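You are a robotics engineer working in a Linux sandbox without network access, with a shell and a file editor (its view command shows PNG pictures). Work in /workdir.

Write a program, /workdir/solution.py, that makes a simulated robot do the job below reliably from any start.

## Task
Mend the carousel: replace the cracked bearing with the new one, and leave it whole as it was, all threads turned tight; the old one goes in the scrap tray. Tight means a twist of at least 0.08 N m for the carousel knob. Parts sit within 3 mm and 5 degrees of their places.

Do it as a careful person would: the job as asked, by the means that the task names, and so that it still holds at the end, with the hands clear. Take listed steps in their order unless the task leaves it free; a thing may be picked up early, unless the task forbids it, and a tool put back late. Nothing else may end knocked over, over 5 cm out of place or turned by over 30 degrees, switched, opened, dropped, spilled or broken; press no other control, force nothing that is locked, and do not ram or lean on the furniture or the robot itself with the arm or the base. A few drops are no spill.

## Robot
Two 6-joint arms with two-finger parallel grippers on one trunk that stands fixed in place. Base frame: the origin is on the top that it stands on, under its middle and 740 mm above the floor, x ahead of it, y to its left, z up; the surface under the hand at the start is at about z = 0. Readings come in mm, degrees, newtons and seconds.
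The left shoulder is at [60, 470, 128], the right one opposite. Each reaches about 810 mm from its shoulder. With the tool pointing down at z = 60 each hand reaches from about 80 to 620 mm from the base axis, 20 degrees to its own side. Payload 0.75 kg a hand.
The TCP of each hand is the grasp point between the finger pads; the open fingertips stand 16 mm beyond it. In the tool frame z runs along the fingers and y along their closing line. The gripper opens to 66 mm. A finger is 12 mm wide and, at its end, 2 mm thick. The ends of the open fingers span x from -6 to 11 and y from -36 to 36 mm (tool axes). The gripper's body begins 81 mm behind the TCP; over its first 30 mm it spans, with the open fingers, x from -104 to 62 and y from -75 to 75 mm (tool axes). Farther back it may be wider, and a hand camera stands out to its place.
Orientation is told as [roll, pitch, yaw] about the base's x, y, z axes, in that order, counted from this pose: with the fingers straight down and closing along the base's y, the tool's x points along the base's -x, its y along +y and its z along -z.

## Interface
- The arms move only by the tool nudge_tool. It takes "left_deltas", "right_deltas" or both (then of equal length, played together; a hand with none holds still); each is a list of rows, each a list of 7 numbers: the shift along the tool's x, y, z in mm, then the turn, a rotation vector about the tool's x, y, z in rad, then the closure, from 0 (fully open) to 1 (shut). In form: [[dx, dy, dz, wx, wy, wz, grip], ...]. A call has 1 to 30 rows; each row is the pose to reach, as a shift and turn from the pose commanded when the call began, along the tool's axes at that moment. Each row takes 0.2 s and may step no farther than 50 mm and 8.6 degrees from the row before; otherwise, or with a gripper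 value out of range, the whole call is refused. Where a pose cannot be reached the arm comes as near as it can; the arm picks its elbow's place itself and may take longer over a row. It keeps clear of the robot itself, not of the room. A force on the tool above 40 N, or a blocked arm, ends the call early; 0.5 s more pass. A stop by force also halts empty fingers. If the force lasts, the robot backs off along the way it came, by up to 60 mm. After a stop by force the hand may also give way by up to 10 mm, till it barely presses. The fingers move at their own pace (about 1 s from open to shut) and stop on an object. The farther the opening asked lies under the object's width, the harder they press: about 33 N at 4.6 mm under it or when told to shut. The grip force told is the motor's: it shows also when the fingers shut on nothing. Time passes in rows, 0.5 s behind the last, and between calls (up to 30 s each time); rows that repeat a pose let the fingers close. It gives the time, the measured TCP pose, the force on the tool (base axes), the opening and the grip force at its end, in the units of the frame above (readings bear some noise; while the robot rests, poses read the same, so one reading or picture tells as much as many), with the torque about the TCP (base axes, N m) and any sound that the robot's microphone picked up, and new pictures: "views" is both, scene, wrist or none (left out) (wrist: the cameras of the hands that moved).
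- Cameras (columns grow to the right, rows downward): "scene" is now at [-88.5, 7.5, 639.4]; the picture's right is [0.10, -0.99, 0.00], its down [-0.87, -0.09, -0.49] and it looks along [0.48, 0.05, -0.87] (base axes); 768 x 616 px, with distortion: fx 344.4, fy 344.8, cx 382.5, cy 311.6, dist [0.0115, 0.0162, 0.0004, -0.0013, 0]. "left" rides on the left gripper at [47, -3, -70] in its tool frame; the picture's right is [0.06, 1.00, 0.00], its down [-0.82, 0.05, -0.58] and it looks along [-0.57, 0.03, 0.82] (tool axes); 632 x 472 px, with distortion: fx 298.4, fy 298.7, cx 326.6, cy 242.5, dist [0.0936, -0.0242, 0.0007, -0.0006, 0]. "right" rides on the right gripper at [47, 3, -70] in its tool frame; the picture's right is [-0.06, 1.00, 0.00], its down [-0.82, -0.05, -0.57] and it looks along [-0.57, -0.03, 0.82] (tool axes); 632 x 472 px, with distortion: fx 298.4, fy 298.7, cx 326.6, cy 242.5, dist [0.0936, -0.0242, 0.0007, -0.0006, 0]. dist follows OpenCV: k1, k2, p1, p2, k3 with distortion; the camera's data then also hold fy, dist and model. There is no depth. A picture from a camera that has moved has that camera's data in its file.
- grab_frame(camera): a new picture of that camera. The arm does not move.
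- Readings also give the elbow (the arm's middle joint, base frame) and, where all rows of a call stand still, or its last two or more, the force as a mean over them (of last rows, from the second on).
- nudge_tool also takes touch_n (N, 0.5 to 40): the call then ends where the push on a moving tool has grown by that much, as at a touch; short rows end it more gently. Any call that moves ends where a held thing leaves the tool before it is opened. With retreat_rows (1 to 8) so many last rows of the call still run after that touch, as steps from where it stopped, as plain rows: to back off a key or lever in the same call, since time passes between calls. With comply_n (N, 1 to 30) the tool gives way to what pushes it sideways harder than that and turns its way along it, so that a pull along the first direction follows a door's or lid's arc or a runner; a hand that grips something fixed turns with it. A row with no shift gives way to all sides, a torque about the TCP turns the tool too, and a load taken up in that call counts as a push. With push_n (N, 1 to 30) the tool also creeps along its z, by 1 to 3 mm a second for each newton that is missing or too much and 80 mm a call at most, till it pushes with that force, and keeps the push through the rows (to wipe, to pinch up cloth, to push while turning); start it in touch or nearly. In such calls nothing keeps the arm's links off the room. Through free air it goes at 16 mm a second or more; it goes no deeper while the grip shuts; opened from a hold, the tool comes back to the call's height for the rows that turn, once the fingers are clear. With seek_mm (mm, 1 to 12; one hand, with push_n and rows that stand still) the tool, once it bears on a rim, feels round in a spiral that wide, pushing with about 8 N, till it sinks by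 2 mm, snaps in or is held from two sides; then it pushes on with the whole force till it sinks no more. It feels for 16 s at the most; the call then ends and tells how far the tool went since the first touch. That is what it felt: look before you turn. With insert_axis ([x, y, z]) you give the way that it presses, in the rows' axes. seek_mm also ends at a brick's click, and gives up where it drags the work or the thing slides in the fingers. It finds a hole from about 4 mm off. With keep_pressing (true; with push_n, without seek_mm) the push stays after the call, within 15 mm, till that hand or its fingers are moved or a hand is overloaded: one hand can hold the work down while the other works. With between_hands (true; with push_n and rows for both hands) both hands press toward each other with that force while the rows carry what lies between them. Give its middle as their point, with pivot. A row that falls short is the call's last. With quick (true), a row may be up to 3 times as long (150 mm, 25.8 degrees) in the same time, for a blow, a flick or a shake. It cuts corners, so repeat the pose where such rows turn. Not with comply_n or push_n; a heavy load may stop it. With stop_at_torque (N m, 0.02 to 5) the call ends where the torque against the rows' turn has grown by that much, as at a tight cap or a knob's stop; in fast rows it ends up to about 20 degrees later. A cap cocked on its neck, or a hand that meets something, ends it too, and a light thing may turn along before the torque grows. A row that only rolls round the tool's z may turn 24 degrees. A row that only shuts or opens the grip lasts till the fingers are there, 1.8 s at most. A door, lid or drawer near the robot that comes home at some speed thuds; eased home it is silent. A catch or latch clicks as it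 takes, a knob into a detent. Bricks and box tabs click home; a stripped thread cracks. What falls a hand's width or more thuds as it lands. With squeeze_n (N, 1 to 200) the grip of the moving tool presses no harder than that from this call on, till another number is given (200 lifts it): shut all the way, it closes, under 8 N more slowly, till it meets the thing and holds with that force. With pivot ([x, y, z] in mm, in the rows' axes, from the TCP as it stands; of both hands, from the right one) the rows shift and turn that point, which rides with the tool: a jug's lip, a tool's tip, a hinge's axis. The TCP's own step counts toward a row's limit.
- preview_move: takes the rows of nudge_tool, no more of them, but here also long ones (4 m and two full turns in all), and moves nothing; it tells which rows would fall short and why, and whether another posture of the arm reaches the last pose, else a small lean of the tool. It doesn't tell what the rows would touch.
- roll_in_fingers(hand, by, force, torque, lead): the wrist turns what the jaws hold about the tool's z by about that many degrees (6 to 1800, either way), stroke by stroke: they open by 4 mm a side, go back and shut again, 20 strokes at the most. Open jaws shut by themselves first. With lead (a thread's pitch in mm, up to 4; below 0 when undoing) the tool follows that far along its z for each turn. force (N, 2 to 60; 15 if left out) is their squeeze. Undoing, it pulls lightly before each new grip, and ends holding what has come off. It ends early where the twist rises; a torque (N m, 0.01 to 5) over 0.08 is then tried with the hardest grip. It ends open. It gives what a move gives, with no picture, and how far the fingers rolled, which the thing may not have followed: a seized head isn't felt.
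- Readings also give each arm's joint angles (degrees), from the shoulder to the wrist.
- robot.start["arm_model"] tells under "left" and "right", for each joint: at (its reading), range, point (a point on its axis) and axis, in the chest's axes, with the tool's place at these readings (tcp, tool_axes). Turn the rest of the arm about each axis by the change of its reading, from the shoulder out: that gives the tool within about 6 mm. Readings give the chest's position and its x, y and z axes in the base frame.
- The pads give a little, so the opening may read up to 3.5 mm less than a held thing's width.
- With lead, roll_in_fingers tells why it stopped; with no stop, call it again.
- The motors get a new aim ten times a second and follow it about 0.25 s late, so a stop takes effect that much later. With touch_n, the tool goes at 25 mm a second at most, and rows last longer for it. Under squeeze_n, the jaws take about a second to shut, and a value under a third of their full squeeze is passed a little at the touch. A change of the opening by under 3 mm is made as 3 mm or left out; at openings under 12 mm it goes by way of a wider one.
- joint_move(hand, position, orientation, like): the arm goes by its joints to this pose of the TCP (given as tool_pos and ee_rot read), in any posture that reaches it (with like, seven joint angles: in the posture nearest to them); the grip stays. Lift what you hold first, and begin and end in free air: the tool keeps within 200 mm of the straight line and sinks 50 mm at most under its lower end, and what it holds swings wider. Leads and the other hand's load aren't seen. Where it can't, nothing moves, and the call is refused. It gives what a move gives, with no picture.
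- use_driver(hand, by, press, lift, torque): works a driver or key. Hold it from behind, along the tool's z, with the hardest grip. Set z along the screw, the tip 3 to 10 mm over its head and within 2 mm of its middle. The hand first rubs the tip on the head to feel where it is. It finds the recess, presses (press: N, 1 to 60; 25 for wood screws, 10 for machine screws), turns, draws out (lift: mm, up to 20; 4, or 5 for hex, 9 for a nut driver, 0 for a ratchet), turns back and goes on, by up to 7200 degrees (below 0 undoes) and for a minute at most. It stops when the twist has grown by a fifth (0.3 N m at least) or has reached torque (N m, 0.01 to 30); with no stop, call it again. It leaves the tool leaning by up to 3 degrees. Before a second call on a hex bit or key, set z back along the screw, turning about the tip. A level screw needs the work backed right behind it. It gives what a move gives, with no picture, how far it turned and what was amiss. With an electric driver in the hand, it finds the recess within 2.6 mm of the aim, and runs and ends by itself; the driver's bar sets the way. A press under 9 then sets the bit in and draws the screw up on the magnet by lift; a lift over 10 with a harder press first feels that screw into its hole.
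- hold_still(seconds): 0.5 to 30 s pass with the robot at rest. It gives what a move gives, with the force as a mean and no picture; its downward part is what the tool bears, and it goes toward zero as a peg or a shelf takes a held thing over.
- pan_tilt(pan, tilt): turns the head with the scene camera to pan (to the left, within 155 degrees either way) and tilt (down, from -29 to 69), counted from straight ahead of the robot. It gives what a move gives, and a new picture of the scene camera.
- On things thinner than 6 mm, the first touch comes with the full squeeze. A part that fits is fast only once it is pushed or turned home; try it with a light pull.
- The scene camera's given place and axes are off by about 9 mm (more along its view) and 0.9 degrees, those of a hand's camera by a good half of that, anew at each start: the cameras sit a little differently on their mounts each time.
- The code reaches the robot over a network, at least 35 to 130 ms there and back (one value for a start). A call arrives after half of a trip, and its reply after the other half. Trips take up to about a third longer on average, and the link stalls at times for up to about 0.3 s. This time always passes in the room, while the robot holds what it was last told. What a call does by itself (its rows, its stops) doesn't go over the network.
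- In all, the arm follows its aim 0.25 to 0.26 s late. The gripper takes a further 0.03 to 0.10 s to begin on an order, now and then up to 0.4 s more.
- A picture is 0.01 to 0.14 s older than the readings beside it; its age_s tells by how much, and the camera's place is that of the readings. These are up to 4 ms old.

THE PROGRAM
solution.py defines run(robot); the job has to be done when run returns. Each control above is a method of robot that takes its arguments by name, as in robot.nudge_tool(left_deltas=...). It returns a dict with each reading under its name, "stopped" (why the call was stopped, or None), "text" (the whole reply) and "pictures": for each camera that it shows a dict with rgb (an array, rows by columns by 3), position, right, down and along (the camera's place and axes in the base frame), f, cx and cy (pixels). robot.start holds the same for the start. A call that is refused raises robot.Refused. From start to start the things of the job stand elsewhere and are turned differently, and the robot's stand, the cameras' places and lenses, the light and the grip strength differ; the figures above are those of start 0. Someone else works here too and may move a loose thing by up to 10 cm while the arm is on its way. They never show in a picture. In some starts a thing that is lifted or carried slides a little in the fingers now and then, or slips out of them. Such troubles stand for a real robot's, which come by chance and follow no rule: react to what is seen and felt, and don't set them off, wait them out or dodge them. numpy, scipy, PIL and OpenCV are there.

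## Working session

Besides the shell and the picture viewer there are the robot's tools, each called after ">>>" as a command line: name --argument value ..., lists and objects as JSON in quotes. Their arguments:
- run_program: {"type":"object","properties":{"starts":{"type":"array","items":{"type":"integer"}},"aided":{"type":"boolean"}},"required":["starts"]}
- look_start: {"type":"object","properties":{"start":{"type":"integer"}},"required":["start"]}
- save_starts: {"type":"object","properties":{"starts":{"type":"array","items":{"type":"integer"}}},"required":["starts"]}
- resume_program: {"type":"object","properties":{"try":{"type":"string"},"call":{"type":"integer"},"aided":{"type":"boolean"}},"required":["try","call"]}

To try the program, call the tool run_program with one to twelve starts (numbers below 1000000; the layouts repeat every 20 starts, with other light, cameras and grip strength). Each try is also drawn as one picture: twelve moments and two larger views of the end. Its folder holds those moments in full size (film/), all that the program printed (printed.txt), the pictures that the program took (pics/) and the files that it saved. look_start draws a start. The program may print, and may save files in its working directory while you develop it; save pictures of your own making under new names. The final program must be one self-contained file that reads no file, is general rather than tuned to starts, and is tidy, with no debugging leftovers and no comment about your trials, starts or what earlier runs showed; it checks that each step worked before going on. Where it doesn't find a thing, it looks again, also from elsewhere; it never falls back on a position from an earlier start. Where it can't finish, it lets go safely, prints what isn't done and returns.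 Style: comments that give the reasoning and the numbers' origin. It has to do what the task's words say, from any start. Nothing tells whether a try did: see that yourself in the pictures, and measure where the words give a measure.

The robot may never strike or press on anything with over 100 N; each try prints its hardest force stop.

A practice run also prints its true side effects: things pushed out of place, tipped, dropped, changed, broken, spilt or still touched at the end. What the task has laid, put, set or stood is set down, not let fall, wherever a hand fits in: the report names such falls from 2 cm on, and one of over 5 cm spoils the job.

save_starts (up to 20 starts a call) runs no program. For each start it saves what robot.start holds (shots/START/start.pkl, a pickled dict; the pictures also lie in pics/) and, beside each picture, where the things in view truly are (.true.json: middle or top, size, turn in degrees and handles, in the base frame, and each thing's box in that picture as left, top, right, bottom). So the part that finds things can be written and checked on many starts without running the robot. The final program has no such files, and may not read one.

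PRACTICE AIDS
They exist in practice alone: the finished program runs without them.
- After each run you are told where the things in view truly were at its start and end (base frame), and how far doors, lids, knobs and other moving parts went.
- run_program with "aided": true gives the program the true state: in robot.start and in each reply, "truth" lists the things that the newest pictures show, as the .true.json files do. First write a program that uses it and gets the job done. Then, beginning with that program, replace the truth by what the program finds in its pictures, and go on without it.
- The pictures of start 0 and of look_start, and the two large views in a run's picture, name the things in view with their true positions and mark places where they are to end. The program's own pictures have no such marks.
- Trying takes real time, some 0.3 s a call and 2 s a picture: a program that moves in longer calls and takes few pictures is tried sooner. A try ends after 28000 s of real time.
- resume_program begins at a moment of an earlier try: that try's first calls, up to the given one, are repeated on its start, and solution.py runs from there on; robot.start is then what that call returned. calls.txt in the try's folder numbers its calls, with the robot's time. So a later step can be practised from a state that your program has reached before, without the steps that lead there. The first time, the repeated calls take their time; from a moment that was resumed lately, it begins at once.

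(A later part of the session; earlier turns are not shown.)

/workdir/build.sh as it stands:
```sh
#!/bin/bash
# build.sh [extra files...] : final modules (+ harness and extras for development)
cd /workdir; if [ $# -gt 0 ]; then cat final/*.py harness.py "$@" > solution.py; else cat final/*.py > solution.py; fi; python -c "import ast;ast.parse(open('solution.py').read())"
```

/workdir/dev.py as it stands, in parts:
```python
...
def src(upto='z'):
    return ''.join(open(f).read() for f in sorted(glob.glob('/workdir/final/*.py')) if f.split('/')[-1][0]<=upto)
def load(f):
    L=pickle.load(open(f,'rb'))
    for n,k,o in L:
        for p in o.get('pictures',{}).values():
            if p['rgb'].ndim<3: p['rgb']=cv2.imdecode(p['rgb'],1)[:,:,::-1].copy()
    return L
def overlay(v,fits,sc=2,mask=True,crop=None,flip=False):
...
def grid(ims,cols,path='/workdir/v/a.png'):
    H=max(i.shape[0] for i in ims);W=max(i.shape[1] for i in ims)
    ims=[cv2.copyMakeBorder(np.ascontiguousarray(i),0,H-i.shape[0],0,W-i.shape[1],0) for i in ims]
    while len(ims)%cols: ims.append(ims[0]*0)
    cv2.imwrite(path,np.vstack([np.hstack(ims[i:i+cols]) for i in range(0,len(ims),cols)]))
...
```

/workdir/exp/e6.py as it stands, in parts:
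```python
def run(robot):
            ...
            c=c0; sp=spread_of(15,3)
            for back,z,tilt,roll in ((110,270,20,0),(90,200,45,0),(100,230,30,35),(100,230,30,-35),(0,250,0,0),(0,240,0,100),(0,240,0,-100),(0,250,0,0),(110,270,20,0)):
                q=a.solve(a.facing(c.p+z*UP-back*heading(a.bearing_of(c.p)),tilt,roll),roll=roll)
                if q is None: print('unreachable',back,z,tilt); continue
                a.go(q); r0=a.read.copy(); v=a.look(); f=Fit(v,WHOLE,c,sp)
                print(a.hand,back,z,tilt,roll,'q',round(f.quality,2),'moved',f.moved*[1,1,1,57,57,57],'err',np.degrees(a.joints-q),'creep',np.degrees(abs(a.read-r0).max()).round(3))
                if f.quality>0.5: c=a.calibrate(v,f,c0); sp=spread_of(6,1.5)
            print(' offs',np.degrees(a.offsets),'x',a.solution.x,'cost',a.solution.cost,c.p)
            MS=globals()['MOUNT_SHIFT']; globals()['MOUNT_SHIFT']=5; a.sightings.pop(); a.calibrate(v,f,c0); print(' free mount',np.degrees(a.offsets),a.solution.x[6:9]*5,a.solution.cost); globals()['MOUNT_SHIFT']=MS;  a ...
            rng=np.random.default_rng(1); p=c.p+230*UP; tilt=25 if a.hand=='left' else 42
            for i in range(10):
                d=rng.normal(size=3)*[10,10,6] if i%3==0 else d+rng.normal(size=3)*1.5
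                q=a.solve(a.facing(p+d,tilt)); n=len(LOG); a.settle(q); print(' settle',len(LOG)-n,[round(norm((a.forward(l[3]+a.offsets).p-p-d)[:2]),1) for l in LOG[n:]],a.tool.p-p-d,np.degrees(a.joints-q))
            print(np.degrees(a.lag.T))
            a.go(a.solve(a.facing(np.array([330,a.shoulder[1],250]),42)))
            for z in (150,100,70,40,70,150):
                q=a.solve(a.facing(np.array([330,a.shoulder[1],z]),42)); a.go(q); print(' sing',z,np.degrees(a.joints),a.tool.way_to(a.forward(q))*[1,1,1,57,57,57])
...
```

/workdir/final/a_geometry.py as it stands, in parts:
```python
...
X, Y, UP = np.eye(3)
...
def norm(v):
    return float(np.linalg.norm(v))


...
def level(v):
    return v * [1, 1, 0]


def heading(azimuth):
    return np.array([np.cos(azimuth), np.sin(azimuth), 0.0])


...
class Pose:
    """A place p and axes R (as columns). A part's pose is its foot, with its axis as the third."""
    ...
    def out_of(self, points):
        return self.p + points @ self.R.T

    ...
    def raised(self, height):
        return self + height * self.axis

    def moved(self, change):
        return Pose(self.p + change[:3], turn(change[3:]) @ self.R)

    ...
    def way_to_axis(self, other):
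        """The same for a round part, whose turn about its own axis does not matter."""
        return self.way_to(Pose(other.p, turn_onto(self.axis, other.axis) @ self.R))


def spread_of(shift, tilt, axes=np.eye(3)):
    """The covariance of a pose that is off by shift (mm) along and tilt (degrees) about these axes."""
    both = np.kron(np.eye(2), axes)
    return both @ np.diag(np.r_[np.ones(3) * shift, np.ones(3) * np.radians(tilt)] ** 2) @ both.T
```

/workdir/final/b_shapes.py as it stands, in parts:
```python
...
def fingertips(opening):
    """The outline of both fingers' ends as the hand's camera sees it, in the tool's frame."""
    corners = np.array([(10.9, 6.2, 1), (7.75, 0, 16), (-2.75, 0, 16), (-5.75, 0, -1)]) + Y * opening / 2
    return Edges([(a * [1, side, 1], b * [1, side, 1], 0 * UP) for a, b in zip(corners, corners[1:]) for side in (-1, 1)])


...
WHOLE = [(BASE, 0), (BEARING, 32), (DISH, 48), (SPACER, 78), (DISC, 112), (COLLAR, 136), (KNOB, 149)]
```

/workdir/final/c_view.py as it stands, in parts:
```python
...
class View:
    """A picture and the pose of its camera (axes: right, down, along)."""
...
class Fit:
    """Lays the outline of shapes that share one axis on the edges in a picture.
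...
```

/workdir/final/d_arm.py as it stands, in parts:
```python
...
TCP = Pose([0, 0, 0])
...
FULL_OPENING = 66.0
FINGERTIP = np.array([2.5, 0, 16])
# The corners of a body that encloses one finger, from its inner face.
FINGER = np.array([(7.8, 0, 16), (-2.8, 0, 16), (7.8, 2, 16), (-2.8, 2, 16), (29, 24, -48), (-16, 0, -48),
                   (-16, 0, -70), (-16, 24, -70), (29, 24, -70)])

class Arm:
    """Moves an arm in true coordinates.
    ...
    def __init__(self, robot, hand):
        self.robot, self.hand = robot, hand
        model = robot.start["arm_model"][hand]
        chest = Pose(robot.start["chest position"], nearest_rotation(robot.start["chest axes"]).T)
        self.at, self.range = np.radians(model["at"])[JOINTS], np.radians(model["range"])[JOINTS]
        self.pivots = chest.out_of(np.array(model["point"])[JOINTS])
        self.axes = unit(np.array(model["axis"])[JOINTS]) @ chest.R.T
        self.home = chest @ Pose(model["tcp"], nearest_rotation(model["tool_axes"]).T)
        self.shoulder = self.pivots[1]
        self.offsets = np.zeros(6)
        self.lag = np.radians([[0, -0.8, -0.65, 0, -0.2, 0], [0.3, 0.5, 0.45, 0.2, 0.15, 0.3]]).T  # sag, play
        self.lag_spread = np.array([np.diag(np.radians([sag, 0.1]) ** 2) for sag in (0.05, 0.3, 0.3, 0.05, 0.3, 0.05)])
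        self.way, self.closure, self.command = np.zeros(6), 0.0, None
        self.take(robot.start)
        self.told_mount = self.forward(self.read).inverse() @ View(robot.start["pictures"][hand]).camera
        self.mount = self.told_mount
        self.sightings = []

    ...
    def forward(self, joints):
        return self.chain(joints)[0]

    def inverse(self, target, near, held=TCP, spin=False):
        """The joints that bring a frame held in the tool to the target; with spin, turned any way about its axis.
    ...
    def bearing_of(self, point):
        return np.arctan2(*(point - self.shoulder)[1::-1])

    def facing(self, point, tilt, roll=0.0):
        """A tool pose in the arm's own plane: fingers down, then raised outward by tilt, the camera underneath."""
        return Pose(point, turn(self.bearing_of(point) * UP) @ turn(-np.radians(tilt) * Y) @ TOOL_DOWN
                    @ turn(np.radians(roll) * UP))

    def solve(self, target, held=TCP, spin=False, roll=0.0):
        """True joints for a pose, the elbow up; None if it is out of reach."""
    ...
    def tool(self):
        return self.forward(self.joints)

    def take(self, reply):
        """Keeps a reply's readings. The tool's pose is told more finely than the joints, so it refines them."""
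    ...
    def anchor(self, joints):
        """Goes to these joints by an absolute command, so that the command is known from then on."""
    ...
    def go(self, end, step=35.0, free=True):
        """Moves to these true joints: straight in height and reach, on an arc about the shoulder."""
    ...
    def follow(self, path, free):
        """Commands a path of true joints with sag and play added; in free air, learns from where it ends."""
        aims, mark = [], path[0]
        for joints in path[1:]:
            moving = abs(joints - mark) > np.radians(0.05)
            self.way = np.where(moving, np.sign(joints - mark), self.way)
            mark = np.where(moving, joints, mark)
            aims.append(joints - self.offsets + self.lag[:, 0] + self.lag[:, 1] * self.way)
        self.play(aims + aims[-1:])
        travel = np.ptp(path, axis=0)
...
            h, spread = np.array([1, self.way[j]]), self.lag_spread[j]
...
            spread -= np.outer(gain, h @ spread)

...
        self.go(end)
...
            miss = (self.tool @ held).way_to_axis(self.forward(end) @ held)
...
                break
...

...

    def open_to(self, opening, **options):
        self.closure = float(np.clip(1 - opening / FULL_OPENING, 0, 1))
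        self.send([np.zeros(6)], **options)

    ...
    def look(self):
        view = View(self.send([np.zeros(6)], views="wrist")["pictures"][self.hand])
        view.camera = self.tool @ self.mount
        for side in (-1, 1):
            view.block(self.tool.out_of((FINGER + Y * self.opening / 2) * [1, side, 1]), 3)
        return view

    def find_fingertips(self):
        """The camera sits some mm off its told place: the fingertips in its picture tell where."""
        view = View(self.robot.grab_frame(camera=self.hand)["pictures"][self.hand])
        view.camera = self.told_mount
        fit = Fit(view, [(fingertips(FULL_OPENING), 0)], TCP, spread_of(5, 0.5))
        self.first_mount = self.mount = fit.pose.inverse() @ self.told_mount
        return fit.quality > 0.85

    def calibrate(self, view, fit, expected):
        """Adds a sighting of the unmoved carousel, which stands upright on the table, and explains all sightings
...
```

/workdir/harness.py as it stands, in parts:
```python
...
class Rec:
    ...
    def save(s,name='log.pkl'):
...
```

```bash
cd /workdir
python - <<'E'
s=open('final/d_arm.py').read()
a=s.index('        travel = np.ptp(path, axis=0)'); b=s.index('    def open_to')
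s=s[:a]+'''        travel = np.ptp(path, axis=0)
        self.lag_spread[[1, 2, 4], 0, 0] += (0.015 * travel[1:3].sum()) ** 2  # the sag changes with the posture
        self.lag_spread[:, 0, 0] += np.radians(0.02) ** 2
        telling = free & (travel > np.radians(0.7))
        telling[[3, 5]] &= abs(self.read[4]) > np.radians(25)  # lined up, the rolling joints stand in for each other
        for j in np.flatnonzero(telling):
            h, spread = np.array([1, self.way[j]]), self.lag_spread[j]
            gain = spread @ h / (h @ spread @ h + np.radians(0.12) ** 2)  # a joint lands within 0.12 degrees
            self.lag[j] += gain * np.clip(aims[-1][j] - self.read[j] - h @ self.lag[j], -0.015, 0.015)
            spread -= np.outer(gain, h @ spread)

    def settle(self, end, held=TCP, within=0.6):
        """Goes to these joints precisely. The joints stick in small steps, so each further try takes a run-up."""
        self.go(end)
        for attempt in range(6):
            miss = (self.tool @ held).way_to_axis(self.forward(end) @ held)
            if norm(miss[:3] * [1, 1, 0.4]) < within * (1 + 0.15 * attempt) and norm(miss[3:]) < np.radians(0.8):
                break
            back = self.joints_for(self.forward(end) @ held + 9 * UP, end, held) - end
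            back[0] = np.radians(0.9) * (-self.way[0] or 1)
            self.follow([self.joints] + [end + back * t for t in (1, 1, 0.65, 0.35, 0.15, 0.05, 0)], True)

    def joints_for(self, target, near, held):
        return self.inverse(target, near, held, spin=True)

'''+s[b:]
s=s.replace("[[0, -0.8, -0.4, 0, -0.45, 0], [0.35, 0.47, 0.5, 0.25, 0.17, 0.3]]","[[0, -0.8, -0.65, 0, -0.2, 0], [0.3, 0.5, 0.45, 0.2, 0.15, 0.3]]")
s=s.replace("np.tile(np.diag(np.radians([0.3, 0.1]) ** 2), (6, 1, 1))","np.array([np.diag(np.radians([sag, 0.1]) ** 2) for sag in (0.05, 0.3, 0.3, 0.05, 0.3, 0.05)])")
open('final/d_arm.py','w').write(s)
E
cat > exp/e8.py <<'E'
def run(robot):
    r=Rec(robot)
    try:
        A={h:Arm(r,h) for h in ('left','right')}
        for a in A.values():
            a.anchor(a.solve(a.facing(np.array([290,a.shoulder[1],300]),0)))
            print(a.hand,a.find_fingertips(),a.mount.p-a.told_mount.p)
        r.pan_tilt(pan=0,tilt=62)
        c0=Pose(level(np.array(r.T['marble carousel base']['centre'])))
        for a in A.values():
            c=c0; sp=spread_of(15,3)
            for back,z,tilt,roll in ((110,270,20,0),(90,190,45,0),(100,230,30,35),(100,230,30,-35))+(((0,240,0,100),(0,240,0,-100),(0,250,0,0)) if a.hand=='left' else ((110,270,20,0),)):
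                q=a.solve(a.facing(c.p+z*UP-back*heading(a.bearing_of(c.p)),tilt,roll),roll=roll)
                if q is None: print('unreachable',back,z,tilt); continue
                a.go(q); v=a.look(); f=Fit(v,WHOLE,c,sp)
                if f.quality>0.5: c=a.calibrate(v,f,c0); sp=spread_of(6,1.5)
                else: print('bad',a.hand,back,z,f.quality)
            print(' offs',np.degrees(a.offsets),'mount',a.solution.x[6:9]*.4,'cost',round(a.solution.cost,1),c.p-c0.p)
            if a.hand=='right':
                for nm,back,z,tilt in (('scrap tray',70,130,25),('new bearing',40,90,42)):
                    p=level(np.array(r.T[nm]['centre'])); p=p+z*UP-back*heading(a.bearing_of(p))
                    a.go(a.solve(a.facing(p*[1,1,0]+230*UP,tilt))); a.go(a.solve(a.facing(p,tilt))); a.look(); a.go(a.solve(a.facing(p*[1,1,0]+230*UP,tilt)))
            else:
                for i in range(3):
                    p=c.p+230*UP+[i,2*i,0]; n=r.n; a.settle(a.solve(a.facing(p,25))); print(' settle',r.n-n,a.tool.p-p)
                a.go(a.solve(a.facing(np.array([290,a.shoulder[1],300]),0)))
    finally:
        r.save()
E
./build.sh exp/e8.py
```

```text
(no output)
```

>>> run_program --starts '[20,21,22,23,24,25,26,27,28,29]' --aided true

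```text
start 20: the program ran to its end; ended at 113 s after 50 calls; force stops 0; side effects: none; picture: runs/010_start20/film.png
truly, at the start (base frame, mm): new bearing middle [239.0, -128.0, 8.0], turned -87.0 degrees; ring dish middle [300.0, 150.0, 63.0], turned -90.0 degrees; earring disc middle [300.0, 150.0, 124.0], turned -90.0 degrees; walnut collar middle [300.0, 150.0, 142.0], turned -90.0 degrees; carousel knob middle [300.0, 150.0, 162.0], turned -90.0 degrees; scrap top [354.0, -14.0, 4.0], turned 162.0 degrees; marble carousel base middle [300.0, 150.0, 79.0], turned -90.0 degrees; scrap tray middle [354.0, -14.0, 15.0], turned 162.0 degrees; leaflet middle [590.0, 154.0, 133.0], turned -95.0 degrees
truly, at the end (base frame, mm): new bearing middle [239.0, -128.0, 8.0], turned -87.0 degrees; ring dish middle [300.0, 150.0, 63.0], turned -90.0 degrees; spacer sleeve middle [300.0, 150.0, 95.0], turned -90.0 degrees; earring disc middle [300.0, 150.0, 124.0], turned -90.0 degrees; walnut collar middle [300.0, 150.0, 142.0], turned -90.0 degrees; carousel knob middle [300.0, 150.0, 162.0], turned -90.0 degrees; scrap top [354.0, -14.0, 4.0], turned 162.0 degrees; scrap tray middle [354.0, -14.0, 15.0], turned 162.0 degrees; marble carousel base middle [300.0, 150.0, 79.0], turned -90.0 degrees
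left True [ 0.23 -0.59 -3.51]
right True [ 2.93 -0.43 -6.99]
 offs [ 0.17 -0.13  0.39 -1.96  0.33 -2.69] mount [ 0.83 -0.   -0.31] cost 12.0 [0.69 4.5  0.  ]
 settle 5 [-0.26  0.4   1.49]
 settle 1 [-0.07 -0.19  1.02]
 settle 4 [-0.41  0.23  0.88]
 offs [ 0.02  0.1  -0.55  0.2   0.55 -3.85] mount [ 0.39 -0.03  0.06] cost 12.4 [0.96 1.73 0.  ]

start 21: the program ran to its end; ended at 114 s after 50 calls; force stops 0; side effects: none; picture: runs/010_start21/film.png
truly, at the start (base frame, mm): new bearing middle [290.0, -34.0, 8.0], turned 26.0 degrees; ring dish middle [300.0, 100.0, 63.0], turned -90.0 degrees; earring disc middle [300.0, 100.0, 124.0], turned -90.0 degrees; walnut collar middle [300.0, 100.0, 142.0], turned -90.0 degrees; carousel knob middle [300.0, 100.0, 162.0], turned -90.0 degrees; scrap top [306.0, -177.0, 4.0], turned -72.0 degrees; marble carousel base middle [300.0, 100.0, 79.0], turned -90.0 degrees; scrap tray middle [306.0, -177.0, 15.0], turned -72.0 degrees; leaflet middle [536.0, 149.0, 133.0], turned -94.0 degrees
truly, at the end (base frame, mm): new bearing middle [290.0, -34.0, 8.0], turned 26.0 degrees; ring dish middle [300.0, 100.0, 63.0], turned -90.0 degrees; earring disc middle [300.0, 100.0, 124.0], turned -90.0 degrees; walnut collar middle [300.0, 100.0, 142.0], turned -90.0 degrees; carousel knob middle [300.0, 100.0, 162.0], turned -90.0 degrees; scrap top [306.0, -177.0, 4.0], turned -72.0 degrees; scrap tray middle [306.0, -177.0, 15.0], turned -72.0 degrees; marble carousel base middle [300.0, 100.0, 79.0], turned -90.0 degrees; leaflet middle [536.0, 149.0, 133.0], turned -94.0 degrees
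left True [-7.33  5.65  5.1 ]
right True [ 1.28 -1.28 -7.54]
 offs [ 0.16 -0.52  0.09  0.19 -1.41  4.48] mount [ 0.71 -0.02 -0.11] cost 12.4 [ 3.28 -0.16  0.  ]
 settle 5 [-0.89  0.33  0.36]
 settle 2 [0.24 0.14 0.46]
 settle 3 [-0.13 -0.27 -0.46]
 offs [ 0.4   0.38 -0.45 -0.47 -2.08 -1.06] mount [0.4  0.04 0.14] cost 3.4 [5.58 0.88 0.  ]

start 22: the program ran to its end; ended at 114 s after 50 calls; force stops 0; side effects: none; picture: runs/010_start22/film.png
truly, at the start (base frame, mm): new bearing middle [338.0, 22.0, 8.0], turned -17.0 degrees; ring dish middle [250.0, 150.0, 63.0], turned -90.0 degrees; earring disc middle [250.0, 150.0, 124.0], turned -90.0 degrees; walnut collar middle [250.0, 150.0, 142.0], turned -90.0 degrees; carousel knob middle [250.0, 150.0, 162.0], turned -90.0 degrees; scrap top [196.0, -132.0, 4.0], turned 135.0 degrees; leaflet middle [526.0, 248.0, 133.0], turned -92.0 degrees; marble carousel base middle [250.0, 150.0, 79.0], turned -90.0 degrees; ball of yarn middle [590.0, -410.0, 39.0], turned -78.0 degrees
truly, at the end (base frame, mm): new bearing middle [338.0, 22.0, 8.0], turned -17.0 degrees; ring dish middle [250.0, 150.0, 63.0], turned -90.0 degrees; earring disc middle [250.0, 150.0, 124.0], turned -90.0 degrees; walnut collar middle [250.0, 150.0, 142.0], turned -90.0 degrees; carousel knob middle [250.0, 150.0, 162.0], turned -90.0 degrees; scrap top [196.0, -132.0, 4.0], turned 135.0 degrees; marble carousel base middle [250.0, 150.0, 79.0], turned -90.0 degrees; scrap tray middle [196.0, -132.0, 15.0], turned 135.0 degrees; leaflet middle [526.0, 248.0, 133.0], turned -92.0 degrees
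left True [-3.24  3.52  6.04]
right True [ 5.86  5.1  -4.51]
 offs [ 0.21 -0.1   0.14 -1.51 -0.62 -2.15] mount [ 0.72  0.   -0.29] cost 8.8 [3.08 3.1  0.  ]
 settle 4 [0.26 0.28 0.08]
 settle 2 [-0.24  0.43 -0.88]
 settle 4 [-0.55 -0.08 -0.24]
bad right 110 270 0.4624505928853755
bad right 90 190 0.3351749539594843
bad right 100 230 0.46382189239332094
bad right 100 230 0.3972055888223553
 offs [ 0.64  0.24  0.31 -2.47 -3.31 -4.1 ] mount [0.02 0.02 0.02] cost 3.3 [8.28 1.89 0.  ]

start 23: the program ran to its end; ended at 105 s after 46 calls; force stops 0; side effects: none; picture: runs/010_start23/film.png
truly, at the start (base frame, mm): new bearing middle [273.0, -37.0, 8.0], turned 97.0 degrees; ring dish middle [300.0, 100.0, 63.0], turned -90.0 degrees; earring disc middle [300.0, 100.0, 124.0], turned -90.0 degrees; walnut collar middle [300.0, 100.0, 142.0], turned -90.0 degrees; carousel knob middle [300.0, 100.0, 162.0], turned -90.0 degrees; scrap top [446.0, -117.0, 4.0], turned -103.0 degrees; marble carousel base middle [300.0, 100.0, 79.0], turned -90.0 degrees; scrap tray middle [446.0, -117.0, 15.0], turned -103.0 degrees; leaflet middle [558.0, 201.0, 133.0], turned -83.0 degrees
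truly, at the end (base frame, mm): new bearing middle [273.0, -37.0, 8.0], turned 97.0 degrees; ring dish middle [300.0, 100.0, 63.0], turned -90.0 degrees; earring disc middle [300.0, 100.0, 124.0], turned -90.0 degrees; walnut collar middle [300.0, 100.0, 142.0], turned -90.0 degrees; carousel knob middle [300.0, 100.0, 162.0], turned -90.0 degrees; scrap top [446.0, -117.0, 4.0], turned -103.0 degrees; marble carousel base middle [300.0, 100.0, 79.0], turned -90.0 degrees; scrap tray middle [446.0, -117.0, 15.0], turned -103.0 degrees; leaflet middle [558.0, 201.0, 133.0], turned -83.0 degrees
left True [ -3.79  -0.51 -10.9 ]
right True [-8.73 -2.46 -2.5 ]
 offs [ 0.02 -0.2   0.19 -1.63  1.89  3.2 ] mount [ 1.01 -0.03  0.05] cost 16.1 [-2.8   4.81  0.  ]
 settle 1 [ 0.15  0.23 -0.52]
 settle 2 [-0.49  0.23 -0.12]
 settle 3 [ 0.31  0.42 -0.26]
 offs [ 0.36  0.04  0.37 -2.4  -0.09 -1.83] mount [0.54 0.07 0.05] cost 18.6 [ 3.68 -2.42  0.  ]

start 24: the program ran to its end; ended at 120 s after 52 calls; force stops 0; side effects: none; picture: runs/010_start24/film.png
truly, at the start (base frame, mm): new bearing middle [95.0, -120.0, 8.0], turned 8.0 degrees; ring dish middle [200.0, 50.0, 63.0], turned -90.0 degrees; earring disc middle [200.0, 50.0, 124.0], turned -90.0 degrees; walnut collar middle [200.0, 50.0, 142.0], turned -90.0 degrees; carousel knob middle [200.0, 50.0, 162.0], turned -90.0 degrees; scrap top [247.0, -132.0, 4.0], turned -15.0 degrees; leaflet middle [448.0, 47.0, 133.0], turned -92.0 degrees; scrap tray middle [247.0, -132.0, 15.0], turned -15.0 degrees; marble carousel base middle [200.0, 50.0, 79.0], turned -90.0 degrees
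truly, at the end (base frame, mm): new bearing middle [95.0, -120.0, 8.0], turned 8.0 degrees; ring dish middle [200.0, 50.0, 63.0], turned -90.0 degrees; spacer sleeve middle [200.0, 50.0, 95.0], turned -90.0 degrees; earring disc middle [200.0, 50.0, 124.0], turned -90.0 degrees; walnut collar middle [200.0, 50.0, 142.0], turned -90.0 degrees; carousel knob middle [200.0, 50.0, 162.0], turned -90.0 degrees; scrap top [247.0, -132.0, 4.0], turned -15.0 degrees; scrap tray middle [247.0, -132.0, 15.0], turned -15.0 degrees; marble carousel base middle [200.0, 50.0, 79.0], turned -90.0 degrees; thread spool middle [540.0, 590.0, 22.0], turned -90.0 degrees; thread spool middle [540.0, 650.0, 22.0], turned -90.0 degrees; leaflet middle [448.0, 47.0, 133.0], turned -92.0 degrees
left True [-2.99  0.53 -4.4 ]
right True [-0.62 -0.94  0.69]
 offs [-0.36 -0.38  0.55  2.84  0.12 -0.81] mount [ 0.81  0.   -0.39] cost 11.3 [-5.5  -2.79  0.  ]
 settle 2 [-0.15 -0.26  0.14]
 settle 4 [-0.17 -0.27 -0.38]
 settle 6 [-0.47 -0.1   0.02]
 offs [-0.29 -0.46  0.02  2.88 -0.48 -2.43] mount [ 0.37  0.   -0.05] cost 4.2 [-3.41  2.77  0.  ]

start 25: the program ran to its end; ended at 106 s after 46 calls; force stops 0; side effects: none; picture: runs/010_start25/film.png
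truly, at the start (base frame, mm): new bearing middle [230.0, -18.0, 8.0], turned -137.0 degrees; ring dish middle [250.0, 100.0, 63.0], turned -90.0 degrees; earring disc middle [250.0, 100.0, 124.0], turned -90.0 degrees; walnut collar middle [250.0, 100.0, 142.0], turned -90.0 degrees; carousel knob middle [250.0, 100.0, 162.0], turned -90.0 degrees; scrap top [344.0, -162.0, 4.0], turned -106.0 degrees; scrap tray middle [344.0, -162.0, 15.0], turned -106.0 degrees; leaflet middle [502.0, 211.0, 133.0], turned -99.0 degrees; marble carousel base middle [250.0, 100.0, 79.0], turned -90.0 degrees
truly, at the end (base frame, mm): new bearing middle [230.0, -18.0, 8.0], turned -137.0 degrees; ring dish middle [250.0, 100.0, 63.0], turned -90.0 degrees; earring disc middle [250.0, 100.0, 124.0], turned -90.0 degrees; walnut collar middle [250.0, 100.0, 142.0], turned -90.0 degrees; carousel knob middle [250.0, 100.0, 162.0], turned -90.0 degrees; scrap top [344.0, -162.0, 4.0], turned -106.0 degrees; marble carousel base middle [250.0, 100.0, 79.0], turned -90.0 degrees; scrap tray middle [344.0, -162.0, 15.0], turned -106.0 degrees; leaflet middle [502.0, 211.0, 133.0], turned -99.0 degrees; thread spool middle [590.0, 640.0, 22.0], turned -90.0 degrees
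left True [-2.86 -4.48 -4.87]
right True [-1.6  -2.09  0.19]
 offs [-0.46  0.07 -0.08  1.26  3.56 -1.25] mount [ 0.74 -0.19  0.27] cost 14.5 [-9.34  0.17  0.  ]
 settle 2 [ 0.14 -0.02  1.29]
 settle 2 [-0.47 -0.05  0.07]
 settle 2 [ 0.04  0.44 -0.19]
 offs [-0.02 -0.1   0.63 -1.45  0.69 -1.18] mount [ 0.47  0.05 -0.06] cost 20.5 [-0.73 -1.35  0.  ]

start 26: the program ran to its end; ended at 114 s after 49 calls; force stops 0; side effects: none; picture: runs/010_start26/film.png
truly, at the start (base frame, mm): new bearing middle [288.0, -287.0, 8.0], turned 45.0 degrees; ring dish middle [250.0, 0.0, 63.0], turned -90.0 degrees; earring disc middle [250.0, 0.0, 124.0], turned -90.0 degrees; walnut collar middle [250.0, 0.0, 142.0], turned -90.0 degrees; carousel knob middle [250.0, 0.0, 162.0], turned -90.0 degrees; scrap top [260.0, -161.0, 4.0], turned 9.0 degrees; marble carousel base middle [250.0, 0.0, 79.0], turned -90.0 degrees; scrap tray middle [260.0, -161.0, 15.0], turned 9.0 degrees; leaflet middle [564.0, 55.0, 133.0], turned -89.0 degrees
truly, at the end (base frame, mm): new bearing middle [288.0, -287.0, 8.0], turned 45.0 degrees; ring dish middle [250.0, 0.0, 63.0], turned -90.0 degrees; spacer sleeve middle [250.0, 0.0, 95.0], turned -90.0 degrees; earring disc middle [250.0, 0.0, 124.0], turned -90.0 degrees; walnut collar middle [250.0, 0.0, 142.0], turned -90.0 degrees; carousel knob middle [250.0, 0.0, 162.0], turned -90.0 degrees; scrap top [260.0, -161.0, 4.0], turned 9.0 degrees; scrap tray middle [260.0, -161.0, 15.0], turned 9.0 degrees; marble carousel base middle [250.0, 0.0, 79.0], turned -90.0 degrees; thread spool middle [590.0, 540.0, 22.0], turned -90.0 degrees; thread spool middle [590.0, 600.0, 22.0], turned -90.0 degrees
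left True [ 7.22  4.37 -7.03]
right True [-3.21  2.02  5.65]
 offs [-0.07 -0.39  0.17  2.25 -1.64 -2.15] mount [ 0.89  0.04 -0.04] cost 11.4 [ 0.2  -3.39  0.  ]
 settle 4 [-0.22  0.64  1.2 ]
 settle 1 [-0.51  0.21  0.07]
 settle 4 [-0.09  0.02  0.04]
 offs [ 0.39 -0.21 -0.03 -0.45 -2.25  2.22] mount [0.27 0.01 0.04] cost 3.7 [6.46 0.45 0.  ]

start 27: the program ran to its end; ended at 109 s after 47 calls; force stops 0; side effects: none; picture: runs/010_start27/film.png
truly, at the start (base frame, mm): new bearing middle [220.0, -125.0, 8.0], turned -8.0 degrees; ring dish middle [300.0, 150.0, 63.0], turned -90.0 degrees; earring disc middle [300.0, 150.0, 124.0], turned -90.0 degrees; walnut collar middle [300.0, 150.0, 142.0], turned -90.0 degrees; carousel knob middle [300.0, 150.0, 162.0], turned -90.0 degrees; scrap top [330.0, -55.0, 4.0], turned -68.0 degrees; marble carousel base middle [300.0, 150.0, 79.0], turned -90.0 degrees; scrap tray middle [330.0, -55.0, 15.0], turned -68.0 degrees; leaflet middle [606.0, 103.0, 133.0], turned -89.0 degrees
truly, at the end (base frame, mm): new bearing middle [220.0, -125.0, 8.0], turned -8.0 degrees; ring dish middle [300.0, 150.0, 63.0], turned -90.0 degrees; spacer sleeve middle [300.0, 150.0, 95.0], turned -90.0 degrees; earring disc middle [300.0, 150.0, 124.0], turned -90.0 degrees; walnut collar middle [300.0, 150.0, 142.0], turned -90.0 degrees; carousel knob middle [300.0, 150.0, 162.0], turned -90.0 degrees; scrap top [330.0, -55.0, 4.0], turned -68.0 degrees; scrap tray middle [330.0, -55.0, 15.0], turned -68.0 degrees; marble carousel base middle [300.0, 150.0, 79.0], turned -90.0 degrees
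left True [  1.97   0.66 -13.1 ]
right True [-5.23 -1.75  4.17]
 offs [ 0.39  0.09 -0.3  -2.51 -0.43 -0.92] mount [ 0.85 -0.01 -0.08] cost 9.7 [5.81 4.31 0.  ]
 settle 3 [ 0.19  0.32 -0.42]
 settle 3 [ 0.1  -0.04  0.78]
 settle 1 [ 0.5   0.27 -0.07]
 offs [ 0.4   0.2  -0.   -1.39 -1.15 -0.36] mount [0.4  0.04 0.06] cost 13.7 [ 4.67 -0.48  0.  ]

start 28: the program ran to its end; ended at 118 s after 51 calls; force stops 0; side effects: none; picture: runs/010_start28/film.png
truly, at the start (base frame, mm): new bearing middle [88.0, -200.0, 8.0], turned -148.0 degrees; ring dish middle [250.0, 50.0, 63.0], turned -90.0 degrees; earring disc middle [250.0, 50.0, 124.0], turned -90.0 degrees; walnut collar middle [250.0, 50.0, 142.0], turned -90.0 degrees; carousel knob middle [250.0, 50.0, 162.0], turned -90.0 degrees; scrap top [314.0, -151.0, 4.0], turned 98.0 degrees; marble carousel base middle [250.0, 50.0, 79.0], turned -90.0 degrees; scrap tray middle [314.0, -151.0, 15.0], turned 98.0 degrees; leaflet middle [518.0, 57.0, 133.0], turned -80.0 degrees
truly, at the end (base frame, mm): new bearing middle [88.0, -200.0, 8.0], turned -148.0 degrees; ring dish middle [250.0, 50.0, 63.0], turned -90.0 degrees; spacer sleeve middle [250.0, 50.0, 95.0], turned -90.0 degrees; earring disc middle [250.0, 50.0, 124.0], turned -90.0 degrees; walnut collar middle [250.0, 50.0, 142.0], turned -90.0 degrees; carousel knob middle [250.0, 50.0, 162.0], turned -90.0 degrees; scrap top [314.0, -151.0, 4.0], turned 98.0 degrees; scrap tray middle [314.0, -151.0, 15.0], turned 98.0 degrees; marble carousel base middle [250.0, 50.0, 79.0], turned -90.0 degrees; thread spool middle [590.0, 590.0, 22.0], turned -90.0 degrees
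left True [  1.43  -1.58 -16.8 ]
right True [-6.32 -2.95  3.1 ]
 offs [-0.11 -0.31  0.25  1.07  0.01  1.2 ] mount [ 0.77  0.03 -0.08] cost 10.7 [-1.61 -0.61  0.  ]
 settle 5 [-0.31 -0.3   0.04]
 settle 3 [-0.01 -0.3  -0.19]
 settle 3 [0.08 0.08 0.31]
 offs [-0.19 -0.23  0.14  0.73  0.34 -1.94] mount [ 0.63 -0.23  0.14] cost 14.8 [-1.6   3.11  0.  ]

start 29: the program ran to its end; ended at 121 s after 53 calls; force stops 0; side effects: none; picture: runs/010_start29/film.png
truly, at the start (base frame, mm): new bearing middle [276.0, -57.0, 8.0], turned -76.0 degrees; ring dish middle [300.0, 100.0, 63.0], turned -90.0 degrees; earring disc middle [300.0, 100.0, 124.0], turned -90.0 degrees; walnut collar middle [300.0, 100.0, 142.0], turned -90.0 degrees; carousel knob middle [300.0, 100.0, 162.0], turned -90.0 degrees; scrap top [129.0, -38.0, 4.0], turned 77.0 degrees; leaflet middle [495.0, 191.0, 133.0], turned -88.0 degrees; marble carousel base middle [300.0, 100.0, 79.0], turned -90.0 degrees; scrap tray middle [129.0, -38.0, 15.0], turned 77.0 degrees
truly, at the end (base frame, mm): new bearing middle [276.0, -57.0, 8.0], turned -76.0 degrees; ring dish middle [300.0, 100.0, 63.0], turned -90.0 degrees; spacer sleeve middle [300.0, 100.0, 95.0], turned -90.0 degrees; earring disc middle [300.0, 100.0, 124.0], turned -90.0 degrees; walnut collar middle [300.0, 100.0, 142.0], turned -90.0 degrees; carousel knob middle [300.0, 100.0, 162.0], turned -90.0 degrees; scrap top [129.0, -38.0, 4.0], turned 77.0 degrees; scrap tray middle [129.0, -38.0, 15.0], turned 77.0 degrees; marble carousel base middle [300.0, 100.0, 79.0], turned -90.0 degrees; leaflet middle [495.0, 191.0, 133.0], turned -88.0 degrees
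left True [-3.17  3.08  1.93]
right True [-4.13  1.54  2.87]
 offs [-0.1  -0.32  0.14  1.34 -0.41 -1.13] mount [ 0.58 -0.02 -0.24] cost 7.9 [-0.93 -1.74  0.  ]
 settle 3 [0.66 0.04 0.12]
 settle 6 [-0.25 -0.07  0.5 ]
 settle 4 [-0.03 -0.38  0.41]
 offs [-0.9   0.27 -0.67  4.01  2.28  2.71] mount [ 0.66 -0.31  0.21] cost 15.7 [-7.92  9.34  0.  ]
```

```bash
cd /workdir && cat >> dev.py <<'E'
def replay(run):
    """yields (name,kwargs,reply,truth dict) of a logged run"""
    T={}
    for n,k,o in load(f'/workdir/runs/{run}/log.pkl'):
        for t in o.get('truth',[]) or []: T[t['name']]=t
        yield n,k,o,dict(T)
E
cat > t/cal.py <<'E'
from dev import *
exec(src('d'))
import os
D=[];ims=[]
for run in sorted(os.listdir('runs')):
    if not run.startswith('010'): continue
    L=list(replay(run))
    class R:
        start=L[0][2]
        pic=None
        def grab_frame(camera): return R.pic
    c0=Pose(level(np.array(L[-1][3]['marble carousel base']['centre'])))
    for h in ('left','right'):
        a=Arm(R,h); c=c0; sp=spread_of(15,3); n=0; FF=[]; QQ=[]
        for nm,k,o,T in L[1:]:
            if h not in o.get('pictures',{}): continue
            R.pic=o
            if nm=='grab_frame': a.find_fingertips(); continue
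            a.send=lambda *x,**y: a.take(o); v=a.look()
            v2=View(o['pictures'][h]); v2.camera=a.first_mount; f=Fit(v2,[(fingertips(66),0)],TCP,spread_of(1,0.2)); FF.append(f.pose.out_of(FINGERTIP)[0]-2.5)
            n+=1
            if h=='right' and n>5: continue
            f=Fit(v,WHOLE,c,sp); QQ.append(f.quality)
            if run=='010_start22' and h=='right' and n<5: ims.append(overlay(v,[f],1.3,flip=True,crop=(500,500)))
            if f.quality>0.5: c=a.calibrate(v,f,c0); sp=spread_of(6,1.5); last=v,f
        MOUNT_SHIFT=5; a.sightings.pop(); a.calibrate(*last,c0); MOUNT_SHIFT=0.4
        print(run[-2:],h,'free mount',a.solution.x[6:9]*5,round(a.solution.cost,1),'fing dx',np.array(FF),'q',np.array(QQ))
        D.append((run,h,a.sightings,a.first_mount.p,a.first_mount.R))
grid(ims,4)
E
./py t/cal.py
```

```text
20 left free mount [ 1.46 -0.01 -0.75] 7.5 fing dx [-0.01 -0.   -0.   -0.   -0.01 -0.    0.01] q [0.83 0.83 0.86 0.85 0.93 0.86 0.88]
20 right free mount [ -42.38  -49.38 -182.64] 20189.5 fing dx [-0.02 -0.04 -0.02 -0.03 -0.02 -0.03 -0.  ] q [0.82 0.85 0.86 0.85 0.86]
21 left free mount [ 1.26 -0.04 -0.35] 9.5 fing dx [ 0.05  0.01  0.01  0.01  0.01 -0.05  0.02] q [0.76 0.8  0.8  0.74 0.87 0.76 0.82]
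21 right free mount [-58.36 -34.66  -1.57] 34344.9 fing dx [0.   0.01 0.02 0.   0.   0.01 0.03] q [0.82 0.84 0.8  0.85 0.83]
22 left free mount [ 1.24  0.01 -0.69] 5.4 fing dx [0.01 0.   0.   0.01 0.01 0.01 0.01] q [0.83 0.81 0.83 0.82 0.92 0.85 0.88]
22 right free mount [-54.    12.29 -64.19] 468.4 fing dx [-0.02 -0.   -0.02 -0.04 -0.02 -0.02 -0.04] q [0.46 0.34 0.46 0.4  0.82]
23 left free mount [ 1.77 -0.07  0.04] 10.6 fing dx [ 0.02  0.    0.    0.03  0.   -0.    0.  ] q [0.82 0.72 0.82 0.77 0.91 0.85 0.84]
23 right free mount [-61.38 -22.53 -10.64] 34246.7 fing dx [-0.01  0.   -0.01  0.   -0.01 -0.   -0.01] q [0.85 0.83 0.79 0.82 0.86]
24 left free mount [ 1.48  0.01 -1.08] 6.2 fing dx [ 0.02 -0.   -0.    0.   -0.   -0.    0.  ] q [0.8  0.81 0.84 0.8  0.92 0.82 0.91]
24 right free mount [-43.08  65.46 -70.62] 33656.2 fing dx [-0.01 -0.02 -0.01 -0.01 -0.    0.01 -0.01] q [0.76 0.81 0.75 0.81 0.78]
25 left free mount [ 1.29 -0.36  0.66] 10.8 fing dx [-0.    0.    0.    0.01  0.   -0.01 -0.01] q [0.84 0.82 0.83 0.82 0.9  0.81 0.87]
25 right free mount [-61.81 -17.29  21.05] 34368.0 fing dx [-0.01 -0.01  0.   -0.   -0.01 -0.    0.  ] q [0.85 0.86 0.86 0.86 0.85]
26 left free mount [ 1.56  0.07 -0.47] 7.0 fing dx [-0.    0.    0.    0.01  0.   -0.01  0.  ] q [0.86 0.83 0.88 0.89 0.94 0.9  0.95]
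26 right free mount [  14.5    -6.27 -162.86] 115492.8 fing dx [ 0.  0. -0.  0.  0. -0. -0.] q [0.8  0.83 0.85 0.84 0.8 ]
27 left free mount [ 1.49 -0.02 -0.21] 5.7 fing dx [-0.02 -0.03  0.   -0.01 -0.   -0.01 -0.01] q [0.83 0.84 0.84 0.84 0.93 0.89 0.9 ]
27 right free mount [ -37.62  -24.38 -190.89] 15266.3 fing dx [ 0.  0. -0. -0. -0. -0.  0.] q [0.81 0.82 0.82 0.83 0.85]
28 left free mount [ 1.37  0.05 -0.34] 7.4 fing dx [-0.    0.   -0.01 -0.03 -0.01 -0.01 -0.01] q [0.78 0.85 0.79 0.79 0.88 0.81 0.89]
28 right free mount [ -5.08  94.61 -97.87] 54321.9 fing dx [ 0.01  0.01  0.    0.01  0.01 -0.    0.01] q [0.8  0.72 0.74 0.8  0.8 ]
29 left free mount [ 1.05 -0.04 -0.67] 5.5 fing dx [ 0.    0.    0.    0.   -0.    0.01  0.  ] q [0.78 0.79 0.81 0.81 0.91 0.74 0.86]
29 right free mount [-55.08 -42.35 -28.23] 34593.0 fing dx [0.02 0.01 0.01 0.01 0.01 0.02 0.01] q [0.83 0.72 0.76 0.78 0.76]
```

View /workdir/v/a.png

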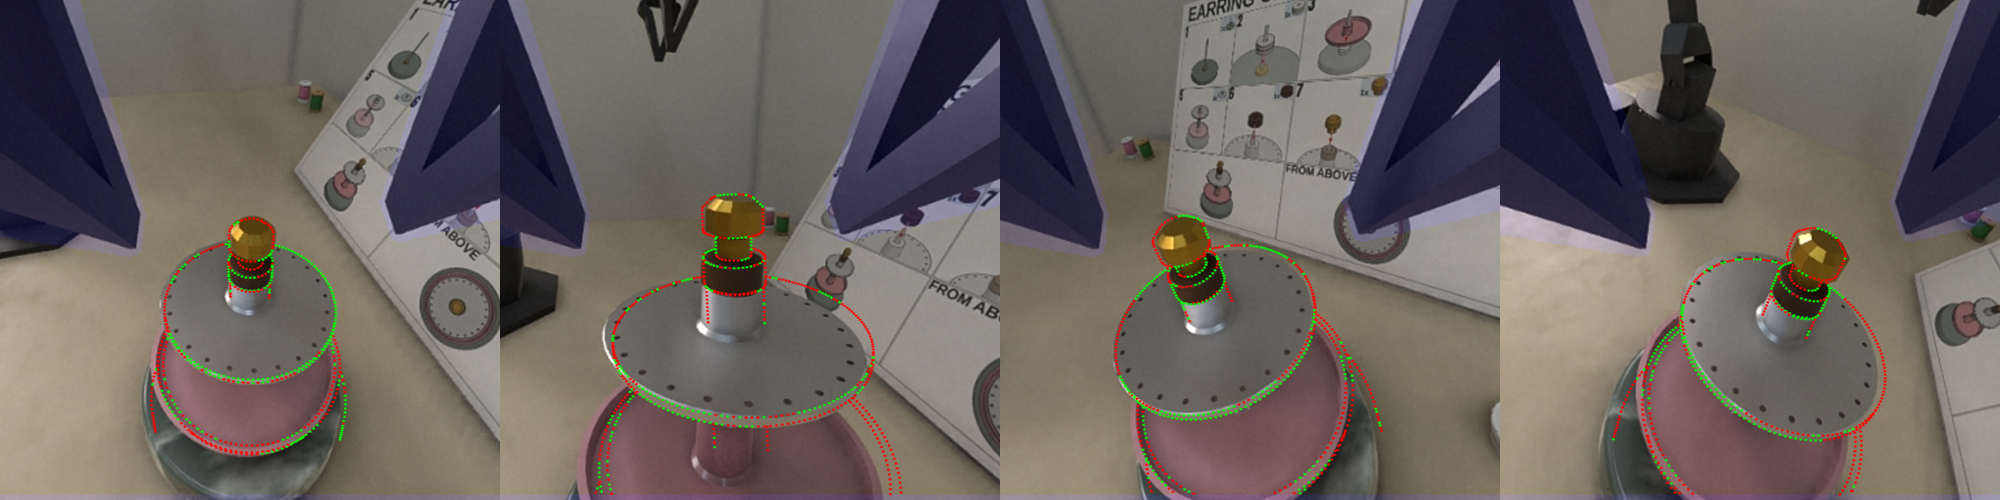

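```bash
cd /workdir && python - <<'E'
s=open('final/b_shapes.py').read()
s=s.replace("[(10.9, 6.2, 1), (7.75, 0, 16), (-2.75, 0, 16), (-5.75, 0, -1)]","[(12.3, 6.2, 0.6), (9.15, 0, 15.6), (-1.35, 0, 15.6), (-4.35, 0, -1.4)]")
open('final/b_shapes.py','w').write(s)
s=open('final/d_arm.py').read()
s=s.replace("FINGERTIP = np.array([2.5, 0, 16])","FINGERTIP = np.array([3.9, 0, 15.6])")
s=s.replace("""[(7.8, 0, 16), (-2.8, 0, 16), (7.8, 2, 16), (-2.8, 2, 16), (29, 24, -48), (-16, 0, -48),
                   (-16, 0, -70), (-16, 24, -70), (29, 24, -70)]""","""[(9.2, 0, 15.6), (-1.4, 0, 15.6), (23, 27, -48), (23, 27, -65), (-16, 0, -65), (-16, 27, -65)]""")
open('final/d_arm.py','w').write(s)
E
cat >> final/c_view.py <<'E'


def best_fit(view, stack, guess, spread, others=()):
    """A fit tries shifts and sizes, but only small leans: if it ends poorly, it starts again from leaning guesses."""
    best = Fit(view, stack, guess, spread, others)
    middle = Pose(guess.raised(stack[-1][1] / 2 + stack[-1][0].height / 2).p)
    variances, axes = np.linalg.eigh(spread[3:, 3:])
    for lean in (sign * 1.3 * np.sqrt(v) * axis for v, axis in zip(variances, axes.T) for sign in (-1, 1)):
        if best.quality < 0.7 and norm(np.cross(lean, guess.axis)) > np.radians(1.5):
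            leaning = middle.moved(np.r_[0, 0, 0, lean]) @ middle.inverse() @ guess
            best = max(best, Fit(view, stack, leaning, spread, others), key=lambda fit: fit.quality)
    return best
E
cat > t/a.py <<'E'
from dev import *
ims=[]
for i in (22,25,28,29):
    for n,k,o,T in replay(f'010_start{i}'):
        if n=='pan_tilt': ims.append(o['pictures']['scene']['rgb'][:,:,::-1]); print({k:v for k,v in o['pictures']['scene'].items() if k in('position','f')})
grid(ims,2)
E
./py t/a.py
```

```text
{'position': array([-89.7,  -0.1, 638. ]), 'f': 337.2}
{'position': array([-88.5,   0.1, 635.3]), 'f': 347.7}
{'position': array([-89.7,  -0. , 638. ]), 'f': 384.0}
{'position': array([-89.5,  -0.1, 638.1]), 'f': 388.7}
```

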